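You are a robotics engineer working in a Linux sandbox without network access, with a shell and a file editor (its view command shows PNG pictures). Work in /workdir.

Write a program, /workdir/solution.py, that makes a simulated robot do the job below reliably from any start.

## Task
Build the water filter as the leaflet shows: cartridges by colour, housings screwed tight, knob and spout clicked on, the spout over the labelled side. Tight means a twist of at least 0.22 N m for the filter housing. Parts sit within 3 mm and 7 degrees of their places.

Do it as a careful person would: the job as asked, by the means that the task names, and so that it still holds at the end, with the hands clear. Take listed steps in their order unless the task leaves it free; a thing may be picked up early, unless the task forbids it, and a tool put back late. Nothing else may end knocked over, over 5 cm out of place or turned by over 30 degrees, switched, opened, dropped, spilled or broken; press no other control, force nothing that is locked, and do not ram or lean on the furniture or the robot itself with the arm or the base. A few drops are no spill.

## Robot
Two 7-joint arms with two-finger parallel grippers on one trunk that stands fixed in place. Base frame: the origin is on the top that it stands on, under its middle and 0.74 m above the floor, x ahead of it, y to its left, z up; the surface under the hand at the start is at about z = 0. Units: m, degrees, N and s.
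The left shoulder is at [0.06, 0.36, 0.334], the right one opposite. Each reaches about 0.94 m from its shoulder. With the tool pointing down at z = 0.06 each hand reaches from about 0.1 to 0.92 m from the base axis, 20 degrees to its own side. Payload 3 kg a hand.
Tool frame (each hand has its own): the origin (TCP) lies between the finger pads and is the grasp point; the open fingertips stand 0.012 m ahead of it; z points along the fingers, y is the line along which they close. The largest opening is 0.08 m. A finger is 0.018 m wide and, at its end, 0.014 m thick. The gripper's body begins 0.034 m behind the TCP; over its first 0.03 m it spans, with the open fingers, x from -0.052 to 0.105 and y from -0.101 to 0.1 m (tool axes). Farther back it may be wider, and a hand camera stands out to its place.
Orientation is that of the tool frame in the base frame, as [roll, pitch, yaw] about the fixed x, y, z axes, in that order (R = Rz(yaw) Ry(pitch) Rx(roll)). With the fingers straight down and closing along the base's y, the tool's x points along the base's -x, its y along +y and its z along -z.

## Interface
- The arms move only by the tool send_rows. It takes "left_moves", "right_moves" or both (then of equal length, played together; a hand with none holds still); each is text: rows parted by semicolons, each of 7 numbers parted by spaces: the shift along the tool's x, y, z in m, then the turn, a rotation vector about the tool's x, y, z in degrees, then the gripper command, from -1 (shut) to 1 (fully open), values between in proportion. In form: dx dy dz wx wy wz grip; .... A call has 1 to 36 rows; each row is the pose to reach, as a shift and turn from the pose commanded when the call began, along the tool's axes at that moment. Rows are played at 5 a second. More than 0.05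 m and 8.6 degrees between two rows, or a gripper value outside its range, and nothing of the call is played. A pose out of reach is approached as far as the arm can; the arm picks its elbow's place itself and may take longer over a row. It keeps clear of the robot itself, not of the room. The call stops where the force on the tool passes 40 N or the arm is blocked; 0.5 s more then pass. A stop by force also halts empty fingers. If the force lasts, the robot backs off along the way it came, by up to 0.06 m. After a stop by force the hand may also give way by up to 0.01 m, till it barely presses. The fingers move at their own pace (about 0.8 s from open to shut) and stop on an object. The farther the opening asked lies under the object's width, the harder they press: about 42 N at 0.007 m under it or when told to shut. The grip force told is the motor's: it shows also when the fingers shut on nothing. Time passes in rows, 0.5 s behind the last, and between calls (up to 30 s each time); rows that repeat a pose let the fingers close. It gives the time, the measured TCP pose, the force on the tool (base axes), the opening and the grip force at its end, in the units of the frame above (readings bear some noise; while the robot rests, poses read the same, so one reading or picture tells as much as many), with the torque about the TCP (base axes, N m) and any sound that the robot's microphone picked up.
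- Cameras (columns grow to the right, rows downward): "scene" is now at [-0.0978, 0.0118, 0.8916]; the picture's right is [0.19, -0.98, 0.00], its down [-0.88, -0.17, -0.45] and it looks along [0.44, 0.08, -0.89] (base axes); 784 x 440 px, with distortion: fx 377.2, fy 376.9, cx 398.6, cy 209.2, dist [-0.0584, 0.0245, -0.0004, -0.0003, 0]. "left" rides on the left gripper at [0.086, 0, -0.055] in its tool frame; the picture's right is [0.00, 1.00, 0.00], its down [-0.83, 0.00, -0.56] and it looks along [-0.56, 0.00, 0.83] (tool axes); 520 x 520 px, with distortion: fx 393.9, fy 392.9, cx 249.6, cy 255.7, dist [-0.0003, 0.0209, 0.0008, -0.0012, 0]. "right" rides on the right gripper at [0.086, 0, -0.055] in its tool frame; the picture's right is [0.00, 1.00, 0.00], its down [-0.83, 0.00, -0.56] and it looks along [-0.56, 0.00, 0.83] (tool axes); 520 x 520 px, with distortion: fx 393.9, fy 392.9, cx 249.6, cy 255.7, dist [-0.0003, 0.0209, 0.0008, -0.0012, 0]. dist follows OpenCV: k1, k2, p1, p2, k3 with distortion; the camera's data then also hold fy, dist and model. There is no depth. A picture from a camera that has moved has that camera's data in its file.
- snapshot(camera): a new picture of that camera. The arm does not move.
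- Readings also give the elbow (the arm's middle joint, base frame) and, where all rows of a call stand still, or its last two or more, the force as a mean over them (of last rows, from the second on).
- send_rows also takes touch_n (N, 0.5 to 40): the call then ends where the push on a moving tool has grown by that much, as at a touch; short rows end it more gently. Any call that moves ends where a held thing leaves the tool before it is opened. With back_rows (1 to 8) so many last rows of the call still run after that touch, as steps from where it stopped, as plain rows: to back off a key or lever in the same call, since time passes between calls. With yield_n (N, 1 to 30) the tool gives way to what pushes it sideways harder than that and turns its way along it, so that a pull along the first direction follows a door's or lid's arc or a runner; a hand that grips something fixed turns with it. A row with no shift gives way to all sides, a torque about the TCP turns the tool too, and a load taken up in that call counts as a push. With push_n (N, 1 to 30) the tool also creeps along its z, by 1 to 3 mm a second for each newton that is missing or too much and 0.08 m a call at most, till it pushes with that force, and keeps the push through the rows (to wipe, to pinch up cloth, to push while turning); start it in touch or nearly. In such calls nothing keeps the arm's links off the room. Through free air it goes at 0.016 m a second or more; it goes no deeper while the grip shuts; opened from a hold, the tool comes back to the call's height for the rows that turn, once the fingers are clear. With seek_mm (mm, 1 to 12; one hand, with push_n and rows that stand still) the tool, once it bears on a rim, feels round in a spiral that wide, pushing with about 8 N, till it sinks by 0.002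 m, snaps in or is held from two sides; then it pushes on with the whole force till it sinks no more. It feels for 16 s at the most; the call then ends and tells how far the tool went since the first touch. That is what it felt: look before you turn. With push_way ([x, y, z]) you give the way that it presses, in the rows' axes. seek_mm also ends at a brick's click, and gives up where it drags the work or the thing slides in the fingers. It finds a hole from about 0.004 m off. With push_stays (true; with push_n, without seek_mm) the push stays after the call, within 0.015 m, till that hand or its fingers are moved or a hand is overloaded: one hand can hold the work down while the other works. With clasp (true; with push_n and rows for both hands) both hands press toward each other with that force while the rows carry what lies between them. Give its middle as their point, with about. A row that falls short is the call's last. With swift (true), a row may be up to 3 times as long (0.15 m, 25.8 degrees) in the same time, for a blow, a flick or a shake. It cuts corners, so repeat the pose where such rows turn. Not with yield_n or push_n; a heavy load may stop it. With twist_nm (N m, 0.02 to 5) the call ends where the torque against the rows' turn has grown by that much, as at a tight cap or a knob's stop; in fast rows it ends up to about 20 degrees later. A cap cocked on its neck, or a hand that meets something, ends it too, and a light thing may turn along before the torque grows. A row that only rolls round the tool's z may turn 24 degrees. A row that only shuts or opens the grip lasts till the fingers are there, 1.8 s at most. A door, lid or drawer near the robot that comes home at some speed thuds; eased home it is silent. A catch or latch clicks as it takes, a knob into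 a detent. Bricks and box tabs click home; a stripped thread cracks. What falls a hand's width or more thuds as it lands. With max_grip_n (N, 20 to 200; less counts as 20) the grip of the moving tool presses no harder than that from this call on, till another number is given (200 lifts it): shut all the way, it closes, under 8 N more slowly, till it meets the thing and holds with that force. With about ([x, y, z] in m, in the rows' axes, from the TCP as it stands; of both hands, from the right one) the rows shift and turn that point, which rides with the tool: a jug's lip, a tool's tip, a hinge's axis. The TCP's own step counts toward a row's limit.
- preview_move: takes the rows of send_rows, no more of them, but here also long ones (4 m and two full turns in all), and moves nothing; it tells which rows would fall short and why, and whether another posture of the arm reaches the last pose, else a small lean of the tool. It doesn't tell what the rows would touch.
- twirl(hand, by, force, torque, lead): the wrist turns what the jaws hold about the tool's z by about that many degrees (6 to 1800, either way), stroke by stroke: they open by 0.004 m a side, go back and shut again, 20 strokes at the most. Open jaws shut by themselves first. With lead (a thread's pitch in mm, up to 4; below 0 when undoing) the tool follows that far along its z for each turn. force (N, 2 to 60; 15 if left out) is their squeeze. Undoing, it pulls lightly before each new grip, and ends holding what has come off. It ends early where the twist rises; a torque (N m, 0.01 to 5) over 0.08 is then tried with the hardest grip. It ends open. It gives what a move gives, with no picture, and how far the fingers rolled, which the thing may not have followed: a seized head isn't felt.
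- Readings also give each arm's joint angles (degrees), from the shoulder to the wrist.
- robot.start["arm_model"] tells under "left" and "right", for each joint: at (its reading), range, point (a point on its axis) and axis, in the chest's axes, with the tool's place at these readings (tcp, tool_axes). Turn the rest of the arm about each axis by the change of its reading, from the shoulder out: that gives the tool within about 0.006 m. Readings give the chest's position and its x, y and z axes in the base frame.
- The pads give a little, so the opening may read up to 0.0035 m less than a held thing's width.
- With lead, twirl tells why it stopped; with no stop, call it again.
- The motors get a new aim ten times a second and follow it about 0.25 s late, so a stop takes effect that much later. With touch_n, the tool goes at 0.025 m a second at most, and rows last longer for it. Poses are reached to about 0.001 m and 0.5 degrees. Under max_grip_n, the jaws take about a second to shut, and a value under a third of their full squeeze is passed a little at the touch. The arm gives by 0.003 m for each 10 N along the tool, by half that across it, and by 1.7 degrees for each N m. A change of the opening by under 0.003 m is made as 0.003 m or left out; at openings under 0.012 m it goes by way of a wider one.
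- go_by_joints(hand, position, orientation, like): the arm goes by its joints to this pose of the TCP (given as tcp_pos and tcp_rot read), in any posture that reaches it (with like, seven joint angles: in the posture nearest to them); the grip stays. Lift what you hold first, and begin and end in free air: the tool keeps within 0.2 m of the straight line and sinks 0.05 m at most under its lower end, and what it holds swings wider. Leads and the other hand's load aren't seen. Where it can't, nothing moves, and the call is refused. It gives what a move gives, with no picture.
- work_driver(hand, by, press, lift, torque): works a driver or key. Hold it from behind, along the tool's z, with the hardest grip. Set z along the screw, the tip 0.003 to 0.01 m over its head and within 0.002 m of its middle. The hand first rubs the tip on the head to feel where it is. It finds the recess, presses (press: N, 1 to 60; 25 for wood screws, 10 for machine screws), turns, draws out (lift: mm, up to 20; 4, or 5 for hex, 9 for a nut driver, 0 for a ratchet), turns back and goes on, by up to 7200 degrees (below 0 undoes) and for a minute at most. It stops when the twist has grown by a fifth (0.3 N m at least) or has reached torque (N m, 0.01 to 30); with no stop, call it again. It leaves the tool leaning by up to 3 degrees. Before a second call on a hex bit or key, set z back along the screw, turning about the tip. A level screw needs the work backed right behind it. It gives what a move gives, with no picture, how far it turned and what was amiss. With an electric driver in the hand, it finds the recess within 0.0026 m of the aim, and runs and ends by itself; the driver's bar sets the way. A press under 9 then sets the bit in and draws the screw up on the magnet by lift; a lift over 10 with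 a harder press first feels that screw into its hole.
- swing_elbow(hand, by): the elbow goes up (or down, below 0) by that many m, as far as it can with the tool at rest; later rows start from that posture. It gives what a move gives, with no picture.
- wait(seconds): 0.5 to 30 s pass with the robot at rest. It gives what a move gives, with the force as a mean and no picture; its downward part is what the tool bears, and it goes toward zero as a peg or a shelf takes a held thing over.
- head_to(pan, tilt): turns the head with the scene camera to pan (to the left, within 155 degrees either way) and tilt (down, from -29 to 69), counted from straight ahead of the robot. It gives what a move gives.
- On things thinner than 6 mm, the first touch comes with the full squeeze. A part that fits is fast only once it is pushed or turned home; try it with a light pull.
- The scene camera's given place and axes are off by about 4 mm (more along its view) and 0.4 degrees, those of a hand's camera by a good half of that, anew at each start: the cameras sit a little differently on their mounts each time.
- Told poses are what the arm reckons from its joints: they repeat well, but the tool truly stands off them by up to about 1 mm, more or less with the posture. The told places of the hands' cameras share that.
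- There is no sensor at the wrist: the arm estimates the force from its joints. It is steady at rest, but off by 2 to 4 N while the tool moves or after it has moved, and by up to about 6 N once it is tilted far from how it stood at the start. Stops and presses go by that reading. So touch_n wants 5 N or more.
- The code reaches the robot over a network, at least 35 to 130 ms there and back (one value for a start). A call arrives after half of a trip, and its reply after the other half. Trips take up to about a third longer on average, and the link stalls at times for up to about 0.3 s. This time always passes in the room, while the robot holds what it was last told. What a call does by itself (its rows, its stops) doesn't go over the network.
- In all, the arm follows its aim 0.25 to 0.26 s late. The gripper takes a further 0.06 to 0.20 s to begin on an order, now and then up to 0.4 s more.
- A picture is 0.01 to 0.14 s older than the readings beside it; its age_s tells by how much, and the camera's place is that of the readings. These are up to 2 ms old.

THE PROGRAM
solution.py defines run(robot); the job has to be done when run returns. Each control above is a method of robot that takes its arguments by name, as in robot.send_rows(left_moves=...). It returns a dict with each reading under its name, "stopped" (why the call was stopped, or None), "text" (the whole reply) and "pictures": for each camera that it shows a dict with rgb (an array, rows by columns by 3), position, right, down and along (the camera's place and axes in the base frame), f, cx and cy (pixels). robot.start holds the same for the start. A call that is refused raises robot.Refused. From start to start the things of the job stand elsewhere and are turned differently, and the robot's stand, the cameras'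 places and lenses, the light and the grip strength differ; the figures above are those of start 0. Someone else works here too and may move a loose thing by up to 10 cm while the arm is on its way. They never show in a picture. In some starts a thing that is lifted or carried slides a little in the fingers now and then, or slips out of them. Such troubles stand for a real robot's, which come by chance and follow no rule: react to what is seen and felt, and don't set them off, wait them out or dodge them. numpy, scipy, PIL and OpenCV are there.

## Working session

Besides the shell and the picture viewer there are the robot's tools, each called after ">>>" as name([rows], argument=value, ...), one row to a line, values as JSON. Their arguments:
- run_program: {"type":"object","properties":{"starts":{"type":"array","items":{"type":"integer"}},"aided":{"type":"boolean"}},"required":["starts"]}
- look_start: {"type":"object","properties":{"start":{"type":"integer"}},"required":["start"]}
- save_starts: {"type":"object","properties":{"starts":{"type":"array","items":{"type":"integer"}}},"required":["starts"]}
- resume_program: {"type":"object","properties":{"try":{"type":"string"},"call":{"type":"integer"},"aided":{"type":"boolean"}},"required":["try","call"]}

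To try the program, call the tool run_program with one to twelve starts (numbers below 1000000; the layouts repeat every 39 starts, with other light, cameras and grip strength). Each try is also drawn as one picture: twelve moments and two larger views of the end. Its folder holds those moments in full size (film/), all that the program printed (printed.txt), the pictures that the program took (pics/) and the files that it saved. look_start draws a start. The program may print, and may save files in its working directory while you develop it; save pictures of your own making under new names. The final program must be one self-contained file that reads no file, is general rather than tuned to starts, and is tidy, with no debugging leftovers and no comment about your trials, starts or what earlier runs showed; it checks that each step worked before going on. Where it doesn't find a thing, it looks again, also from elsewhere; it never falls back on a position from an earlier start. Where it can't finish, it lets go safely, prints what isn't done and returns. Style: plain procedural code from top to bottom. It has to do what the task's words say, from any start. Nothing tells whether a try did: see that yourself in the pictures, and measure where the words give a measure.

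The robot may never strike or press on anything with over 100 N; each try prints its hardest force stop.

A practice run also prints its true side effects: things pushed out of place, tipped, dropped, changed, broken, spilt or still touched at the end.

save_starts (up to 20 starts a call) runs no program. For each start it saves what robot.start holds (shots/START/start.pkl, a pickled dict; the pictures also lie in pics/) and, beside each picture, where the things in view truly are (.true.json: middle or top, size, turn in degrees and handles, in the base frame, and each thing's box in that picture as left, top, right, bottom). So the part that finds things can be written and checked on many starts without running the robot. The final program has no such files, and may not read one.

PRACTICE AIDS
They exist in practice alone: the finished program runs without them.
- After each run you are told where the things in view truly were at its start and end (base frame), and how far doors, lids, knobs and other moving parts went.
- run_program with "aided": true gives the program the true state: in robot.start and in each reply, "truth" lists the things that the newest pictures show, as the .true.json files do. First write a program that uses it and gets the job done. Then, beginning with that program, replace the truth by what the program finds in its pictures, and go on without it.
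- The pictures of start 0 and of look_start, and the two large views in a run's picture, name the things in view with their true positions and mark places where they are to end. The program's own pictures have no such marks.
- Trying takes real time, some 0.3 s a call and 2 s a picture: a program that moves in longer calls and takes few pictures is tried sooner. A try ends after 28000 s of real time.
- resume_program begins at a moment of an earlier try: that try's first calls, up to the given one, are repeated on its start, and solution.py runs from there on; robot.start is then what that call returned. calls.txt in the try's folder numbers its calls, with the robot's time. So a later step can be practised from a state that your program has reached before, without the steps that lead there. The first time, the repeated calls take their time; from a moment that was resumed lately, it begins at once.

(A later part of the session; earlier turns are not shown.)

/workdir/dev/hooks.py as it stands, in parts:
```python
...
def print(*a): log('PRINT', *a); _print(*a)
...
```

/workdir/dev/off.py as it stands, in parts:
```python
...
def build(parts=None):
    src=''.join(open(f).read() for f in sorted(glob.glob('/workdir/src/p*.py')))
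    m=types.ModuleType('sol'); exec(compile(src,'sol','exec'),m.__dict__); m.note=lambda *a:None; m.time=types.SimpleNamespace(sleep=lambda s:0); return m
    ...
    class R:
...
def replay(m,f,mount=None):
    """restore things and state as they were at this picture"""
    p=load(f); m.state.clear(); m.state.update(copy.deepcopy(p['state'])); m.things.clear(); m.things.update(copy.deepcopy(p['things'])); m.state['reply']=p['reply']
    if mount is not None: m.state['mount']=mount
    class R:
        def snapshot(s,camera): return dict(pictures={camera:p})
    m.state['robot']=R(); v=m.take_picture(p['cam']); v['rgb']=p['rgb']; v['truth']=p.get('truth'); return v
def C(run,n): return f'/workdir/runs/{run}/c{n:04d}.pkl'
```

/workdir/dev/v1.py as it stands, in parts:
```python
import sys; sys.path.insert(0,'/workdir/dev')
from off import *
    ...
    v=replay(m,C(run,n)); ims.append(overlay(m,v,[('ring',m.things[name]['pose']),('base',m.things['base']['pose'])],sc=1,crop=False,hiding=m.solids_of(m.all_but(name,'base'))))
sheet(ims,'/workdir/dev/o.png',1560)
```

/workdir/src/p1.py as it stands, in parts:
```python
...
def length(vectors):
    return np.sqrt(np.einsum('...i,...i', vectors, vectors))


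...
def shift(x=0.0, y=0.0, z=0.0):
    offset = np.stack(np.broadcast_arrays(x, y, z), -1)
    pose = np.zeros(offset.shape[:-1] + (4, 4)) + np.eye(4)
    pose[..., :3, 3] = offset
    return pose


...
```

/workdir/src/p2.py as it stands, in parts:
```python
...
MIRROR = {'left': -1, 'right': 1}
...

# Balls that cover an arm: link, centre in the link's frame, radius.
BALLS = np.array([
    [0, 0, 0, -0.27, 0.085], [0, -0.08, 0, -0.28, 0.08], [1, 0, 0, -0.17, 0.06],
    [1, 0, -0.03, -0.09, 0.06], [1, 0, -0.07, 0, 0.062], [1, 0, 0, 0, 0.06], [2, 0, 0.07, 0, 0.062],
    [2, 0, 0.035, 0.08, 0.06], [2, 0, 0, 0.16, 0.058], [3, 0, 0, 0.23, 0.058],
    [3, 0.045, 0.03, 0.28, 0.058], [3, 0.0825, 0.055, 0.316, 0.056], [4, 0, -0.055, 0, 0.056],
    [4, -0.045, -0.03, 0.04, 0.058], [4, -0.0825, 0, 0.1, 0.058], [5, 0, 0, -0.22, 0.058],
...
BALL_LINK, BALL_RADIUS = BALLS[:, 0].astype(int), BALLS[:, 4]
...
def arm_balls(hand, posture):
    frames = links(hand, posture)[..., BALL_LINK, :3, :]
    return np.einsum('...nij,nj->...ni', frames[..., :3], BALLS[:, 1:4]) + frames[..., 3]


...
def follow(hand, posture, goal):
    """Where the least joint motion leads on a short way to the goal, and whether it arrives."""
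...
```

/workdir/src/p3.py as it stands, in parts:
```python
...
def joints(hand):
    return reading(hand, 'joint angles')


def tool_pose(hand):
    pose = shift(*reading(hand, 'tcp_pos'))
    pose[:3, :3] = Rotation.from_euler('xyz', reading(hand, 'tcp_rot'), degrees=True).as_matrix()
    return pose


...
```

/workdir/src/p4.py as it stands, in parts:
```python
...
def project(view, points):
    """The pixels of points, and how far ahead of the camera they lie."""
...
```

```bash
cd /workdir && sed 's/  */ /g' runs/022_start44/log.txt | awk '$1>=403 && $1<=445' | grep -vE "fit (knob|leaflet|base|board|spout)" | cut -c1-200; ls runs/022_start44/c04*; cat > dev/v2.py <<'E'
import sys; sys.path.insert(0,'/workdir/dev')
from off import *
import glob
m=build()
for f in sorted(glob.glob('/workdir/runs/022_start44/c04[0-4]*.pkl')):
    v=replay(m,f); L,R=m.joints('left'),m.joints('right')
    bl,br=m.arm_balls('left',L),m.arm_balls('right',R)
    d=m.length(bl[:,None]-br)-m.BALL_RADIUS[:,None]-m.BALL_RADIUS; i,j=np.unravel_index(d.argmin(),d.shape)
    print(f[-9:],v['camera'],L.round(),R.round(),'gap %.3f'%d.min(),m.BALLS[i],m.BALLS[j],m.tool_pose('left')[:3,3])
E
python3 dev/v2.py; ls runs/022_start44/film
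```

```text
403 t664 SITE left housing 3 cost 0.95 lean -90 [ 0.2736 -0.4009 0.0285] [ 72. 60. 12. 38. -11. 82. -79.] 0.0 0.0
407 t671 fit housing 3 | 0.81 err[0.5 0.7 0.5] yaw -158.2/-158.0 tilt 90.0/90 | 0.49 err[-0.9 0.0 0.5] yaw 21.9/-158.0 tilt 90.0/90
409 t672 >> send_rows ['left hand out of reach, approached as far as the arm can: row 3 (row 3: the arm would meet the other arm; short by 0.015 m and 0.0 degrees)']
410 t675 >> send_rows ['left hand out of reach, approached as far as the arm can: row 1 (row 1: the arm would meet the other arm; short by 0.015 m and 0.0 degrees)']
411 t676 >> send_rows ['left hand out of reach, approached as far as the arm can: row 1 (row 1: the arm would meet the other arm; short by 0.015 m and 0.0 degrees)']
411 t676 PRINT Trouble: the hand fell short of its goal
418 t684 fit housing 3 | 0.80 err[-0.6 -1.4 0.5] yaw -157.9/-158.0 tilt 90.0/90 | 0.54 err[-0.8 -1.9 0.5] yaw 21.7/-158.0 tilt 90.0/90
418 t684 survey []
419 t689 SITE left housing 3 cost 1.01 lean -90 [ 0.2736 -0.4009 0.0285] [ 72. 60. 12. 38. -11. 82. -79.] 0.0 0.0
423 t695 fit housing 3 | 0.80 err[0.5 0.8 0.5] yaw -158.3/-158.0 tilt 90.0/90 | 0.49 err[-1.2 0.0 0.5] yaw 21.6/-158.0 tilt 90.0/90
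425 t696 >> send_rows ['the left forearm leant on something, up to 39 N', 'stopped in row 2 (right hand): the arm was blocked (upper arm on the other arm); the commanded pose is now the measured one']
425 t698 PRINT Trouble: the hand met something on its way
426 t698 >> send_rows ['the left forearm leant on something, up to 7 N']
432 t705 fit housing 3 | 0.81 err[-0.5 -1.3 0.5] yaw -158.0/-158.0 tilt 90.0/90 | 0.53 err[-0.9 -1.6 0.5] yaw 21.9/-158.0 tilt 90.0/90
432 t705 survey []
433 t709 SITE left housing 3 cost 1.09 lean -90 [ 0.2737 -0.401 0.0285] [ 72. 60. 12. 38. -11. 82. -79.] 0.0 0.0
437 t716 fit housing 3 | 0.79 err[0.6 0.8 0.5] yaw -158.3/-158.0 tilt 90.0/90 | 0.50 err[-0.9 0.2 0.5] yaw 21.6/-158.0 tilt 90.0/90
439 t718 >> send_rows ['left hand out of reach, approached as far as the arm can: row 3 (row 3: the arm would meet the other arm; short by 0.015 m and 0.0 degrees)']
440 t721 >> send_rows ['left hand out of reach, approached as far as the arm can: row 1 (row 1: the arm would meet the other arm; short by 0.015 m and 0.0 degrees)']
441 t722 >> send_rows ['left hand out of reach, approached as far as the arm can: row 1 (row 1: the arm would meet the other arm; short by 0.015 m and 0.0 degrees)']
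441 t722 PRINT Trouble: the hand fell short of its goal
441 t722 PRINT Traceback (most recent call last):
runs/022_start44/c0407.pkl
runs/022_start44/c0416.pkl
runs/022_start44/c0417.pkl
runs/022_start44/c0418.pkl
runs/022_start44/c0423.pkl
runs/022_start44/c0430.pkl
runs/022_start44/c0431.pkl
runs/022_start44/c0432.pkl
runs/022_start44/c0437.pkl
c0407.pkl left [ 73.  60.  10.  39.  -9.  82. -79.] [-10. -22. -10.  90.  -0. 100. -30.] gap 0.062 [ 7.     0.    -0.077 -0.06   0.032] [2.    0.    0.07  0.    0.062] [ 0.2454 -0.4124  0.2425]
c0416.pkl left [ -0. -19.   0. 117.   0. 117.   0.] [  0. -19.   0. 117.  -0. 117.  -0.] gap 0.456 [ 1.     0.    -0.07   0.     0.062] [2.    0.    0.07  0.    0.062] [0.3794 0.3592 0.4677]
c0417.pkl right [ -0. -19.   0. 117.   0. 117.   0.] [  0. -19.   0. 117.  -0. 117.  -0.] gap 0.456 [ 1.     0.    -0.07   0.     0.062] [2.    0.    0.07  0.    0.062] [0.3794 0.3592 0.4677]
c0418.pkl scene [ -0. -19.   0. 117.   0. 117.   0.] [  0. -19.   0. 117.  -0. 117.  -0.] gap 0.456 [ 1.     0.    -0.07   0.     0.062] [2.    0.    0.07  0.    0.062] [0.3794 0.3592 0.4677]
c0423.pkl left [ 72.  61.  13.  37. -12.  83. -78.] [-10. -22.  -9.  90.   0. 100. -30.] gap 0.061 [ 7.     0.    -0.077 -0.06   0.032] [2.    0.    0.07  0.    0.062] [ 0.2451 -0.4123  0.2418]
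c0430.pkl left [  0. -19.  -0. 117.   0. 117.  -0.] [  0. -19.   0. 117.  -0. 117.   0.] gap 0.456 [ 1.     0.    -0.07   0.     0.062] [2.    0.    0.07  0.    0.062] [0.38   0.3604 0.4679]
c0431.pkl right [  0. -19.  -0. 117.   0. 117.  -0.] [  0. -19.   0. 117.  -0. 117.   0.] gap 0.456 [ 1.     0.    -0.07   0.     0.062] [2.    0.    0.07  0.    0.062] [0.38   0.3604 0.4679]
c0432.pkl scene [  0. -19.  -0. 117.   0. 117.  -0.] [  0. -19.   0. 117.  -0. 117.   0.] gap 0.456 [ 1.     0.    -0.07   0.     0.062] [2.    0.    0.07  0.    0.062] [0.38   0.3604 0.4679]
c0437.pkl left [ 71.  60.  14.  39. -13.  82. -78.] [-10. -22.  -9.  90.  -0. 100. -30.] gap 0.062 [ 7.     0.    -0.077 -0.06   0.032] [2.    0.    0.07  0.    0.062] [ 0.246  -0.4113  0.2427]
00_0s.png
01_51s.png
02_69s.png
03_104s.png
04_147s.png
05_209s.png
06_249s.png
07_344s.png
08_476s.png
09_614s.png
10_682s.png
11_722s.png
```

```bash
cd /workdir/runs && sed 's/  */ /g' 022_start48/log.txt | awk '$1>=114' | grep -E "SITE|PRINT|>>|hold|peek|survey|grip|fitted|touch" | cut -c1-230 | tail -22; echo; sed 's/  */ /g' 022_start51/log.txt | grep -E "SITE|PRINT|>>|hold|peek|survey|grip|fitted|touch" | cut -c1-230 | tail -14
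```

```text
127 t203 SITE left beige cartridge cost 0.20 lean 0 [ 0.2913 -0.0502 0.037 ] [ 61. -12. 0. 135. 0. 57. -46.] 0.0 0.0
129 t206 hold beige cartridge 0.68 0.68 err[0.4 0.6 -0.9] yaw 73.4/122.0 tilt 0.4/0 change [ 1. -0. 1.2 -0.1 0.2 0. ]
132 t210 hold beige cartridge 0.69 0.69 err[-0.1 -0.0 -1.1] yaw 74.0/122.0 tilt 0.5/0 change [-0.3 -0.2 -0.3 0. -0.1 0. ]
135 t211 >> send_rows ["stopped in row 10 (left hand): the force on the tool changed by as much as was asked; the commanded pose now lies on the row's line, as far along as the tool got"]
135 t214 touch left -0.8 z 0.1341 F [0.1, 0.7, 0.2] M [-0.01, -0.01, -0.17] gap 0.0347 31.3
138 t217 fitted beige cartridge true offset [0.3 -1.0 0.0] tilt 0 yaw 123.0
139 t218 SITE left black cartridge cost 0.46 lean 0 [0.3994 0.5196 0. ] [-27. -29. 2. 151. 1. 58. -71.] 0.0 0.0
148 t231 grip left black cartridge z 0.0970 F [-0.9, 0.3, -0.5] M [-0.02, 0.06, -0.05] gap 0.0352 31.0
149 t234 SITE left black cartridge cost 0.26 lean 0 [0.2511 0.0243 0.037 ] [ 57. -27. 3. 149. 2. 58. -47.] 0.0 0.0
151 t237 hold black cartridge 0.71 0.70 err[0.3 0.1 -1.3] yaw 74.0/-56.0 tilt 0.7/1 change [ 0.4 0.4 1. -0.5 -0.3 0. ]
154 t241 hold black cartridge 0.72 0.72 err[-0.1 0.4 -1.1] yaw 74.4/-55.0 tilt 0.4/1 change [ 0.2 -0.6 0. 0. 0.1 0. ]
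157 t243 >> send_rows ["stopped in row 10 (left hand): the force on the tool changed by as much as was asked; the commanded pose now lies on the row's line, as far along as the tool got"]
157 t245 touch left -1.1 z 0.1340 F [0.0, -0.2, -0.4] M [0.11, 0.06, 0.17] gap 0.0352 31.3
160 t249 fitted black cartridge true offset [0.7 -1.3 0.0] tilt 0 yaw -56.0
161 t250 SITE right blue cartridge cost 0.86 lean 0 [0.3006 0.343 0. ] [ 47. 45. 40. 64. -28. 80. -22.] 0.0 0.0
172 t268 grip right blue cartridge z 0.0971 F [0.4, 2.2, -0.1] M [-0.13, 0.17, 0.1] gap 0.0355 31.4
173 t270 SITE right blue cartridge cost 0.25 lean 0 [0.2101 0.0991 0.037 ] [ 71. -10. 1. 133. 0. 57. -2.] 0.0 0.0
174 t270 >> go_by_joints ['heard: thud', 'stopped (right hand): the held thing left the tool; the commanded pose is now the measured one']
174 t271 PRINT Trouble: the arm was stopped on its way
175 t271 PRINT Trouble: it found no way there; nothing moved
176 t271 PRINT Trouble: it found no way there; nothing moved
176 t271 PRINT Traceback (most recent call last):

297 t485 hold housing 2 0.72 0.72 err[0.6 -0.5 -0.4] yaw 60.8/46.0 tilt 0.2/0 change [ 1. 1. 1.3 -0.4 -0.2 -0.1]
300 t490 hold housing 2 0.69 0.69 err[0.7 -0.5 -0.6] yaw 61.1/46.0 tilt 0.3/0 change [-0.7 -0.3 -0.4 -0. -0.1 -0.2]
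303 t491 >> send_rows ["stopped in row 8 (left hand): the force on the tool changed by as much as was asked; the commanded pose now lies on the row's line, as far along as the tool got"]
303 t494 touch left -0.3 z 0.1706 F [-0.9, 2.6, 2.9] M [-0.11, -0.2, 0.12] gap 0.0549 35.0
306 t497 fitted housing 2 true offset [-0.2 0.0 9.0] tilt 0 yaw 46.0
307 t498 SITE left housing 2 cost 0.59 lean 0 [0.2818 0.0111 0.042 ] [ 54. -18. 4. 149. 2. 49. -63.] 165.0 120.0
333 t542 >> send_rows ['stopped in row 29 (left hand): the torque grew by the amount asked; the commanded pose is now the measured one']
341 t559 SITE right housing 3 cost 1.61 lean 90 [ 0.3501 -0.5156 0.0285] [-111. 12. 90. 154. 154. -29. -152.] 0.0 0.0
354 t580 grip right housing 3 z 0.0288 F [1.4, -0.5, 0.4] M [0.13, 0.07, -0.06] gap 0.0533 34.6
355 t582 SITE right housing 3 cost 0.44 lean 90 [ 0.5 -0.34 0. ] [-33. -13. 13. 162. 113. 80. 29.] 0.0 0.0
356 t582 PRINT Trouble: it found no way there; nothing moved
358 t585 PRINT Trouble: it found no way there; nothing moved
359 t585 PRINT Trouble: it found no way there; nothing moved
359 t585 PRINT Traceback (most recent call last):
```

View /workdir/runs/022_start44/film/11_722s.png

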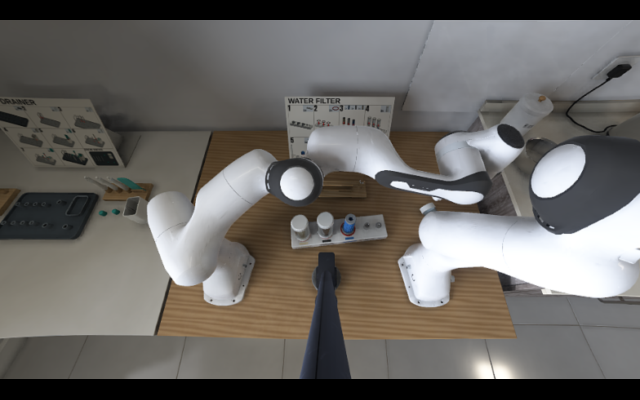

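```bash
cd /workdir && ls runs/022_start44/*.png runs/022_start44/pics | tail -8; ls runs/022_start48/film runs/022_start51/film; cat > dev/v2.py <<'E'
import sys; sys.path.insert(0,'/workdir/dev')
from off import *
m=build()
v=replay(m,C('022_start44',407)); L,R=m.joints('left'),m.joints('right')
T=m.tool_pose('left')
for dz in np.arange(0,.22,.02):
    L,ok=m.follow('left',L,m.shift(z=-dz)@T)
    bl,br=m.arm_balls('left',L),m.arm_balls('right',R)
    d=m.length(bl[:,None]-br)-m.BALL_RADIUS[:,None]-m.BALL_RADIUS; i,j=np.unravel_index(d.argmin(),d.shape)
    k=(m.BALL_LINK<7); d2=d[k]; i2,j2=np.unravel_index(d2.argmin(),d2.shape)
    print(dz,ok,L.round(),'gap %.3f'%d.min(),m.BALLS[i],m.BALLS[j],'arm %.3f'%d2.min(),m.BALLS[i2],m.BALLS[j2])
print(T)
E
python3 dev/v2.py
```

```text
477_left.json
477_left.png
478_right.json
478_right.png
479_scene.json
479_scene.png
484_left.json
484_left.png
runs/022_start48/film:
00_0s.png
01_33s.png
02_52s.png
03_71s.png
04_87s.png
05_105s.png
06_118s.png
07_141s.png
08_167s.png
09_199s.png
10_234s.png
11_271s.png

runs/022_start51/film:
00_0s.png
01_40s.png
02_72s.png
03_93s.png
04_120s.png
05_149s.png
06_187s.png
07_235s.png
08_296s.png
09_390s.png
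10_489s.png
11_585s.png
0.0 True [ 73.  60.  10.  39.  -9.  82. -79.] gap 0.062 [ 7.     0.    -0.077 -0.06   0.032] [2.    0.    0.07  0.    0.062] arm 0.080 [6.    0.    0.    0.    0.055] [2.    0.    0.07  0.    0.062]
0.02 True [ 72.  59.  10.  43.  -9.  79. -79.] gap 0.062 [ 7.     0.    -0.075 -0.11   0.03 ] [2.    0.    0.07  0.    0.062] arm 0.069 [6.    0.    0.    0.    0.055] [2.    0.    0.07  0.    0.062]
0.04 True [ 72.  60.  10.  45.  -9.  76. -79.] gap 0.060 [6.    0.    0.    0.    0.055] [2.    0.    0.07  0.    0.062] arm 0.060 [6.    0.    0.    0.    0.055] [2.    0.    0.07  0.    0.062]
0.06 True [ 72.  60.  10.  47.  -9.  73. -78.] gap 0.053 [6.    0.    0.    0.    0.055] [2.    0.    0.07  0.    0.062] arm 0.053 [6.    0.    0.    0.    0.055] [2.    0.    0.07  0.    0.062]
0.08 True [ 72.  61.  10.  48.  -9.  71. -78.] gap 0.047 [6.    0.    0.    0.    0.055] [2.    0.    0.07  0.    0.062] arm 0.047 [6.    0.    0.    0.    0.055] [2.    0.    0.07  0.    0.062]
0.1 True [ 72.  62.   9.  49.  -9.  69. -78.] gap 0.044 [6.    0.    0.    0.    0.055] [2.    0.    0.07  0.    0.062] arm 0.044 [6.    0.    0.    0.    0.055] [2.    0.    0.07  0.    0.062]
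0.12 True [ 72.  64.   9.  49.  -9.  68. -78.] gap 0.044 [6.    0.    0.    0.    0.055] [2.    0.    0.07  0.    0.062] arm 0.044 [6.    0.    0.    0.    0.055] [2.    0.    0.07  0.    0.062]
0.14 True [ 72.  66.   9.  48.  -9.  66. -78.] gap 0.045 [6.    0.    0.    0.    0.055] [2.    0.    0.07  0.    0.062] arm 0.045 [6.    0.    0.    0.    0.055] [2.    0.    0.07  0.    0.062]
0.16 True [ 72.  68.   9.  48.  -9.  65. -78.] gap 0.050 [6.    0.    0.    0.    0.055] [2.    0.    0.07  0.    0.062] arm 0.050 [6.    0.    0.    0.    0.055] [2.    0.    0.07  0.    0.062]
0.18 True [ 72.  70.   9.  46.  -9.  64. -78.] gap 0.051 [ 7.     0.    -0.077 -0.06   0.032] [ 0.     0.     0.    -0.27   0.085] arm 0.056 [6.    0.    0.    0.    0.055] [2.    0.    0.07  0.    0.062]
0.2 True [ 73.  73.   9.  44.  -9.  63. -78.] gap 0.045 [ 7.     0.    -0.077 -0.06   0.032] [ 0.     0.     0.    -0.27   0.085] arm 0.064 [6.    0.    0.    0.    0.055] [2.    0.    0.07  0.    0.062]
[[ 0.9259  0.3778  0.0023  0.2454]
 [ 0.3778 -0.9259 -0.001  -0.4124]
 [ 0.0017  0.0017 -1.      0.2425]
 [ 0.      0.      0.      1.    ]]
```

```bash
cd /workdir && ls runs/022_start44/pics/*scene.png | tail -8; cat > dev/v3.py <<'E'
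import sys; sys.path.insert(0,'/workdir/dev')
from off import *
import json
m=build()
def draw(v,J,sc=2):
    im=cv2.resize(v['rgb'][:,:,::-1],None,fx=sc,fy=sc,interpolation=cv2.INTER_CUBIC)
    for h in m.HANDS:
        for c,r,l in zip(m.arm_balls(h,J[h]),m.BALL_RADIUS,m.BALL_LINK):
            loc=(c-v['pose'][:3,3])@v['pose'][:3,:3]
            if loc[2]>0.05:
                uv=m.project(v,c[None])[0]*sc
                cv2.circle(im,(int(uv[0]),int(uv[1])),int(v['f']*r/loc[2]*sc),[(255,0,0),(0,255,0),(0,0,255),(255,255,0),(255,0,255),(0,160,255),(0,0,0),(120,120,120)][l],1)
    return im
v=replay(m,C('022_start44',418)); a=draw(v,{h:m.joints(h) for h in m.HANDS})
v=replay(m,C('022_start44',432)); 
import glob
f=sorted(glob.glob('/workdir/runs/022_start44/pics/*scene.png'))[-1]; print(f)
v['rgb']=cv2.imread(f)[:,:,::-1]
b=draw(v,{'left':np.array([72,60,10,45,-9,76,-79.]),'right':np.array([-10,-22,-10,90,0,100,-30.])})
cv2.imwrite('/workdir/dev/o.png',np.vstack([a,b]))
E
python3 dev/v3.py
```

```text
runs/022_start44/pics/000_scene.png
runs/022_start44/pics/009_scene.png
runs/022_start44/pics/035_scene.png
runs/022_start44/pics/154_scene.png
runs/022_start44/pics/364_scene.png
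runs/022_start44/pics/465_scene.png
runs/022_start44/pics/479_scene.png
/workdir/runs/022_start44/pics/479_scene.png
```

View /workdir/dev/o.png

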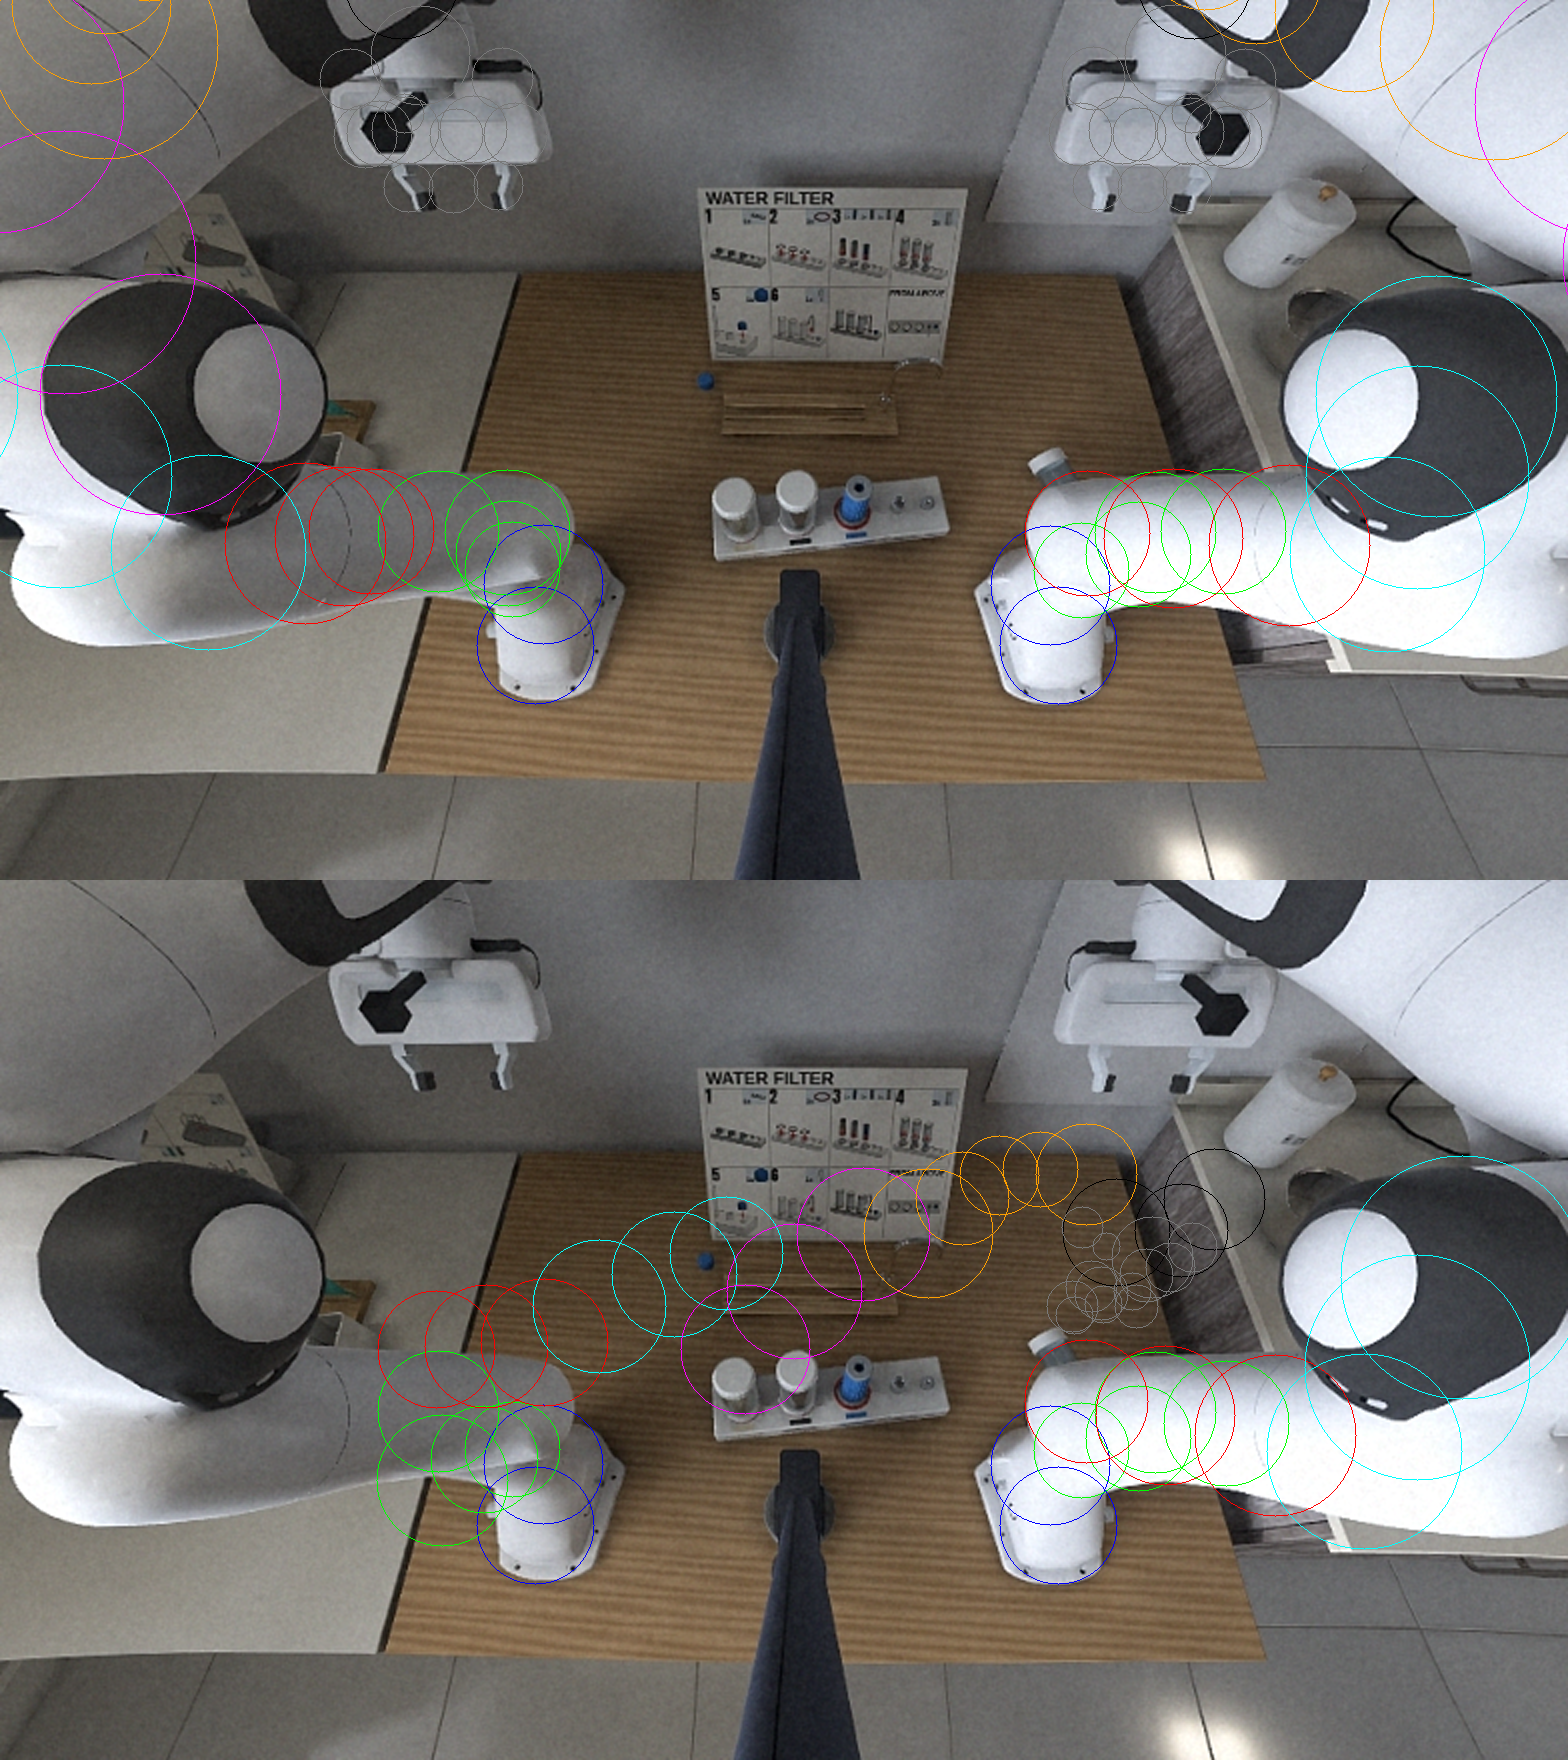

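```bash
cd /workdir && python3 - <<'E'
import re
s=open('src/p2.py').read()
s=s.replace("""    return np.einsum('...nij,nj->...ni', frames[..., :3], BALLS[:, 1:4]) + frames[..., 3]""",
"""    return np.einsum('...nij,nj->...ni', frames[..., :3], BALLS[:, 1:4] * [1, MIRROR[hand], 1]) + frames[..., 3]""")
s=s.replace("# Balls that cover an arm: link","# Balls that cover the right arm, whose mirror image the left one is: link")
open('src/p2.py','w').write(s)
E
cat > dev/v3.py <<'E'
import sys; sys.path.insert(0,'/workdir/dev')
from off import *
import json
m=build()
def draw(v,J,sc=1.5):
    im=cv2.resize(v['rgb'][:,:,::-1],None,fx=sc,fy=sc,interpolation=cv2.INTER_CUBIC)
    for h in m.HANDS:
        for c,r,l in zip(m.arm_balls(h,J[h]),m.BALL_RADIUS,m.BALL_LINK):
            loc=(c-v['pose'][:3,3])@v['pose'][:3,:3]
            if loc[2]>0.08:
                uv=m.project(v,c[None])[0]*sc
                cv2.circle(im,(int(uv[0]),int(uv[1])),int(v['f']*r/loc[2]*sc),[(255,0,0),(0,255,0),(0,0,255),(255,255,0),(255,0,255),(0,160,255),(0,0,0),(120,120,120)][l],1)
    return im
v=replay(m,C('022_start44',418)); a=draw(v,{h:m.joints(h) for h in m.HANDS})
cv2.imwrite('/workdir/dev/o.png',a)
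E
python3 dev/v3.py; python3 dev/v2.py | cut -c1-170 | head -6; for s in 47 49; do sed 's/  */ /g' runs/022_start$s/log.txt | grep -E "twist|touch|push|seek|heard" | grep -v " None " | cut -c1-135 | tail -32; done
```

```text
0.0 True [ 73.  60.  10.  39.  -9.  82. -79.] gap 0.011 [5.    0.    0.075 0.    0.055] [2.    0.    0.035 0.08  0.06 ] arm 0.011 [5.    0.    0.075 0.    0.055] [2.    0
0.02 True [ 72.  59.  10.  43.  -9.  79. -79.] gap 0.007 [5.    0.    0.075 0.    0.055] [2.    0.    0.035 0.08  0.06 ] arm 0.007 [5.    0.    0.075 0.    0.055] [2.    
0.04 True [ 72.  60.  10.  45.  -9.  76. -79.] gap 0.005 [5.    0.    0.075 0.    0.055] [2.    0.    0.07  0.    0.062] arm 0.005 [5.    0.    0.075 0.    0.055] [2.    
0.06 True [ 72.  60.  10.  47.  -9.  73. -78.] gap -0.006 [5.    0.    0.075 0.    0.055] [2.    0.    0.07  0.    0.062] arm -0.006 [5.    0.    0.075 0.    0.055] [2.  
0.08 True [ 72.  61.  10.  48.  -9.  71. -78.] gap -0.015 [ 5.    0.    0.08 -0.06  0.04] [2.    0.    0.07  0.    0.062] arm -0.015 [ 5.    0.    0.08 -0.06  0.04] [2.  
0.1 True [ 72.  62.   9.  49.  -9.  69. -78.] gap -0.025 [ 5.    0.    0.08 -0.06  0.04] [2.    0.    0.07  0.    0.062] arm -0.025 [ 5.    0.    0.08 -0.06  0.04] [2.   
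264 t443 twist 52 sum 1088 stopped in r z 0.1613 F [-1.7, 0.6, -1.2] M [0.04, -0.17, -0.22] gap 0.0551 22.2 [ 66. -9. 9. 159. 2. 30. -8
265 t444 twist 0 sum 1088 rest z 0.1613 F [-1.4, 0.0, -1.0] M [0.08, -0.06, -0.36] gap 0.0551 21.8 [ 66. -9. 9. 159. 2. 30. -80.]
267 t446 twist 0 sum 1088 rest z 0.1613 F [0.0, 0.6, -1.1] M [0.12, 0.12, 0.22] gap 0.0551 22.3 [ 66. -9. 9. 159. 2. 30. -81.]
269 t448 twist 0 sum 1090 rest z 0.1613 F [1.7, 0.0, -1.0] M [0.29, -0.1, 0.32] gap 0.0548 20.8 [ 66. -9. 8. 159. 2. 30. -83.]
270 t450 twist 0 sum 1090 open z 0.1613 F [-1.5, 1.1, -1.3] M [0.08, -0.19, 0.04] gap 0.0708 0.0 [ 66. -9. 8. 159. 2. 30. -84.]
314 t522 touch left -0.5 z 0.1697 F [1.3, 1.3, 0.9] M [-0.21, 0.21, 0.02] gap 0.0551 38.1
328 t543 twist 0 sum 315 open z 0.1676 F [-0.7, 1.0, -1.3] M [-0.05, -0.17, 0.04] gap 0.0711 0.1 [ 86. -18. -26. 165. -15. 32. -192.]
333 t554 twist 0 sum 630 open z 0.1643 F [1.6, -0.2, 0.3] M [0.11, 0.18, 0.23] gap 0.0713 0.0 [ 86. -18. -26. 165. -14. 31. -193.]
338 t565 twist 0 sum 945 open z 0.1621 F [0.9, -0.1, -0.3] M [-0.08, 0.11, 0.15] gap 0.0713 0.0 [ 84. -17. -24. 165. -13. 31. -194.]
343 t580 twist 51 sum 1086 stopped in r z 0.1607 F [0.4, 1.5, -1.0] M [0.17, -0.51, -0.11] gap 0.0551 22.1 [ 57. -16. 7. 166. 3. 30. -3
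344 t581 twist 0 sum 1086 rest z 0.1607 F [0.2, 1.1, -1.0] M [0.17, -0.41, 0.02] gap 0.0551 22.1 [ 57. -16. 7. 166. 3. 30. -30.]
346 t583 twist 0 sum 1087 rest z 0.1607 F [-1.0, 2.1, 0.6] M [-0.06, 0.4, 0.01] gap 0.0551 22.2 [ 57. -16. 7. 166. 3. 30. -32.]
348 t585 twist 0 sum 1089 rest z 0.1607 F [-0.3, 3.2, 0.7] M [-0.07, 0.35, 0.18] gap 0.0548 21.1 [ 57. -16. 7. 166. 3. 30. -34.]
349 t586 twist 0 sum 1089 open z 0.1607 F [-0.6, 0.9, -1.2] M [0.1, 0.0, 0.09] gap 0.0708 0.0 [ 57. -16. 7. 166. 3. 30. -34.]
393 t658 touch right -0.6 z 0.1701 F [0.0, 1.1, 0.4] M [-0.04, 0.21, -0.14] gap 0.0551 38.0
407 t677 twist 0 sum 300 open z 0.1681 F [0.3, 1.3, 1.5] M [0.02, 0.37, 0.01] gap 0.0713 0.0 [ 72. 10. -6. 133. 2. 37. 105.]
412 t687 twist 0 sum 601 open z 0.1651 F [-0.2, 0.0, 0.1] M [0.04, 0.23, 0.01] gap 0.0708 0.2 [ 72. 11. -6. 132. 2. 37. 106.]
417 t697 twist 0 sum 901 open z 0.1623 F [-0.4, 1.1, 0.0] M [0.02, 0.08, -0.01] gap 0.0711 0.1 [ 76. 11. -10. 132. 3. 37. 105.]
422 t710 twist 53 sum 1089 stopped in r z 0.1610 F [-0.3, 1.8, 1.7] M [-0.02, -0.09, -0.52] gap 0.0551 21.8 [ 61. 11. 5. 133. -1. 36. -
423 t712 twist 0 sum 1089 rest z 0.1610 F [0.6, 2.3, 1.8] M [0.01, 0.13, -0.21] gap 0.0551 21.6 [ 61. 11. 5. 133. -2. 36. -5.]
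425 t714 twist 0 sum 1089 rest z 0.1610 F [0.8, 2.2, 2.3] M [0.05, 0.29, 0.48] gap 0.0551 22.0 [ 61. 11. 5. 132. -1. 37. -4.]
427 t716 twist 0 sum 1091 rest z 0.1610 F [-0.1, 0.4, 2.2] M [-0.07, 0.12, 0.33] gap 0.0548 20.7 [ 62. 11. 4. 133. -1. 36. -2.]
428 t717 twist 0 sum 1091 open z 0.1609 F [0.2, 1.1, 2.0] M [-0.01, 0.2, 0.01] gap 0.0708 0.1 [ 62. 11. 4. 133. -1. 36. -1.]
450 t751 touch left 7.3 z 0.0713 F [0.7, 0.7, -0.4] M [0.02, 0.06, 0.19] gap 0.027 38.2
451 t751 >> send_rows ['the left tool went since the first touch: [0.0, 0.001, -0.0072]', 'stopped in row 4 (left hand): it sank and be
451 t754 seek left 0.0 z 0.0631 F [0.8, 0.9, 1.3] M [-0.11, 0.03, 0.26] gap 0.027 37.5
452 t755 touch left -0.8 z 0.0632 F [-0.7, -0.9, 0.3] M [0.23, 0.01, -0.13] gap 0.027 37.8
453 t755 >> send_rows ['heard: snap']
453 t757 push left 22.0 z 0.0611 F [-5.1, 3.1, 21.1] M [0.24, 0.28, 0.0] gap 0.027 38.0
478 t792 touch left -5.1 z 0.1855 F [-0.3, -1.7, -1.6] M [0.19, 0.04, 0.1] gap 0.0093 38.1
479 t792 >> send_rows ['heard: snap']
479 t794 push left 22.0 z 0.1770 F [1.2, -3.3, 21.8] M [0.09, -0.07, 0.24] gap 0.0093 38.1
274 t448 twist 0 sum 1084 rest z 0.1609 F [-1.0, 0.1, 1.2] M [-0.01, 0.05, 0.1] gap 0.0554 21.5 [ 51. 6. 7. 139. -1. 35. -12.]
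276 t450 twist 0 sum 1086 rest z 0.1608 F [-1.7, -0.3, 0.7] M [-0.1, -0.23, 0.27] gap 0.0554 21.1 [ 51. 6. 7. 139. -1. 35. -10.]
278 t452 twist 0 sum 1087 rest z 0.1608 F [0.7, 0.9, -0.9] M [-0.36, -0.37, 0.27] gap 0.0554 21.4 [ 51. 6. 6. 139. -1. 35. -8.]
279 t453 twist 0 sum 1087 open z 0.1608 F [-0.3, 0.7, -1.1] M [-0.15, -0.03, 0.15] gap 0.0714 0.0 [ 51. 6. 6. 139. -1. 35. -8.]
326 t527 touch right -0.0 z 0.1705 F [0.0, -0.6, 0.8] M [-0.18, 0.13, 0.05] gap 0.0551 36.0
340 t547 twist 0 sum 285 open z 0.1676 F [-0.3, -0.4, -0.9] M [-0.06, 0.08, -0.05] gap 0.0711 0.1 [ 31. -5. 21. 153. 3. 32. 96.]
345 t556 twist 0 sum 570 open z 0.1646 F [1.7, 0.3, -1.4] M [-0.18, 0.21, 0.22] gap 0.0707 0.0 [ 28. -5. 24. 152. 3. 32. 96.]
350 t566 twist 0 sum 855 open z 0.1632 F [-1.3, -0.9, -0.2] M [0.01, -0.09, 0.13] gap 0.0714 0.1 [ 25. -5. 27. 153. 4. 31. 95.]
355 t581 twist 53 sum 1088 stopped in r z 0.1613 F [-1.3, 0.1, -0.1] M [0.02, 0.1, -0.26] gap 0.0551 21.4 [ 27. -4. 25. 153. 4. 31. 43.
356 t582 twist 0 sum 1088 rest z 0.1613 F [-0.5, -0.6, 0.5] M [-0.39, 0.02, -0.4] gap 0.0551 21.3 [ 27. -4. 25. 153. 4. 31. 43.]
358 t584 twist 0 sum 1089 rest z 0.1613 F [-0.2, -1.8, 0.3] M [-0.17, -0.03, 0.35] gap 0.0551 21.1 [ 27. -4. 25. 153. 4. 31. 44.]
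360 t586 twist 0 sum 1090 rest z 0.1613 F [-0.5, -1.6, -0.2] M [0.03, -0.06, 0.72] gap 0.0551 21.6 [ 26. -4. 26. 153. 4. 31. 46.]
361 t587 twist 0 sum 1090 open z 0.1612 F [-0.2, 0.2, -1.2] M [-0.23, -0.15, -0.26] gap 0.0711 0.0 [ 26. -4. 26. 153. 4. 31. 47.]
423 t687 touch right -0.8 z 0.1702 F [-1.3, -0.7, 0.1] M [-0.15, -0.06, -0.1] gap 0.0554 36.1
438 t708 twist 0 sum 300 open z 0.1669 F [0.1, -0.6, -0.6] M [-0.15, -0.04, -0.08] gap 0.0711 0.1 [ 25. -16. 20. 164. 10. 31. 97.]
443 t718 twist 0 sum 601 open z 0.1647 F [-0.8, -1.4, -0.5] M [-0.17, 0.0, 0.12] gap 0.0707 0.2 [ 25. -15. 21. 164. 10. 31. 98.]
448 t729 twist 0 sum 901 open z 0.1627 F [-0.2, -0.5, -0.5] M [0.13, 0.11, -0.07] gap 0.0714 0.0 [ 27. -15. 18. 164. 8. 30. 99.]
453 t743 twist 52 sum 1088 stopped in r z 0.1613 F [-0.8, -0.9, 2.1] M [0.24, 0.39, -0.12] gap 0.0547 21.1 [ 41. -14. 2. 164. 2. 30. -1
454 t744 twist 0 sum 1088 rest z 0.1613 F [-0.4, -0.4, 0.8] M [0.17, 0.24, -0.01] gap 0.0547 20.8 [ 41. -14. 2. 164. 2. 30. -10.]
456 t746 twist 0 sum 1088 rest z 0.1613 F [1.6, 0.4, 0.1] M [-0.3, -0.31, 0.01] gap 0.0547 20.7 [ 41. -14. 2. 164. 2. 30. -9.]
458 t748 twist 0 sum 1090 rest z 0.1613 F [-0.1, 0.5, 0.8] M [0.07, 0.31, 0.49] gap 0.0547 20.8 [ 41. -14. 3. 164. 2. 29. -7.]
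459 t749 twist 0 sum 1090 open z 0.1612 F [-0.7, 0.7, 0.0] M [-0.16, 0.1, 0.09] gap 0.0707 0.0 [ 41. -14. 3. 164. 2. 29. -6.]
480 t782 touch left 6.8 z 0.0716 F [-0.3, 1.2, 0.6] M [0.0, 0.05, 0.0] gap 0.0269 36.2
481 t782 >> send_rows ['the left tool went since the first touch: [0.0001, 0.0007, -0.0077]', 'stopped in row 4 (left hand): it sank an
481 t785 seek left 0.0 z 0.0636 F [1.2, 0.6, 1.1] M [0.0, 0.17, 0.08] gap 0.0269 36.0
482 t786 touch left -1.2 z 0.0636 F [-0.1, 0.7, 0.5] M [0.01, 0.07, 0.02] gap 0.0269 35.8
483 t788 push left 22.0 z 0.0633 F [-4.9, 11.5, 21.7] M [0.09, 0.06, 0.04] gap 0.0269 35.7
484 t788 >> send_rows ['heard: snap']
484 t790 push left 27.0 z 0.0623 F [-5.8, 15.6, 26.4] M [0.01, 0.13, -0.02] gap 0.0269 35.9
509 t824 touch left -5.3 z 0.1860 F [-1.5, 0.1, 0.0] M [-0.05, 0.13, -0.01] gap 0.0095 36.6
510 t824 >> send_rows ['heard: snap']
510 t826 push left 22.0 z 0.1778 F [-7.4, 6.1, 22.3] M [0.22, 0.01, 0.09] gap 0.0095 35.9
```

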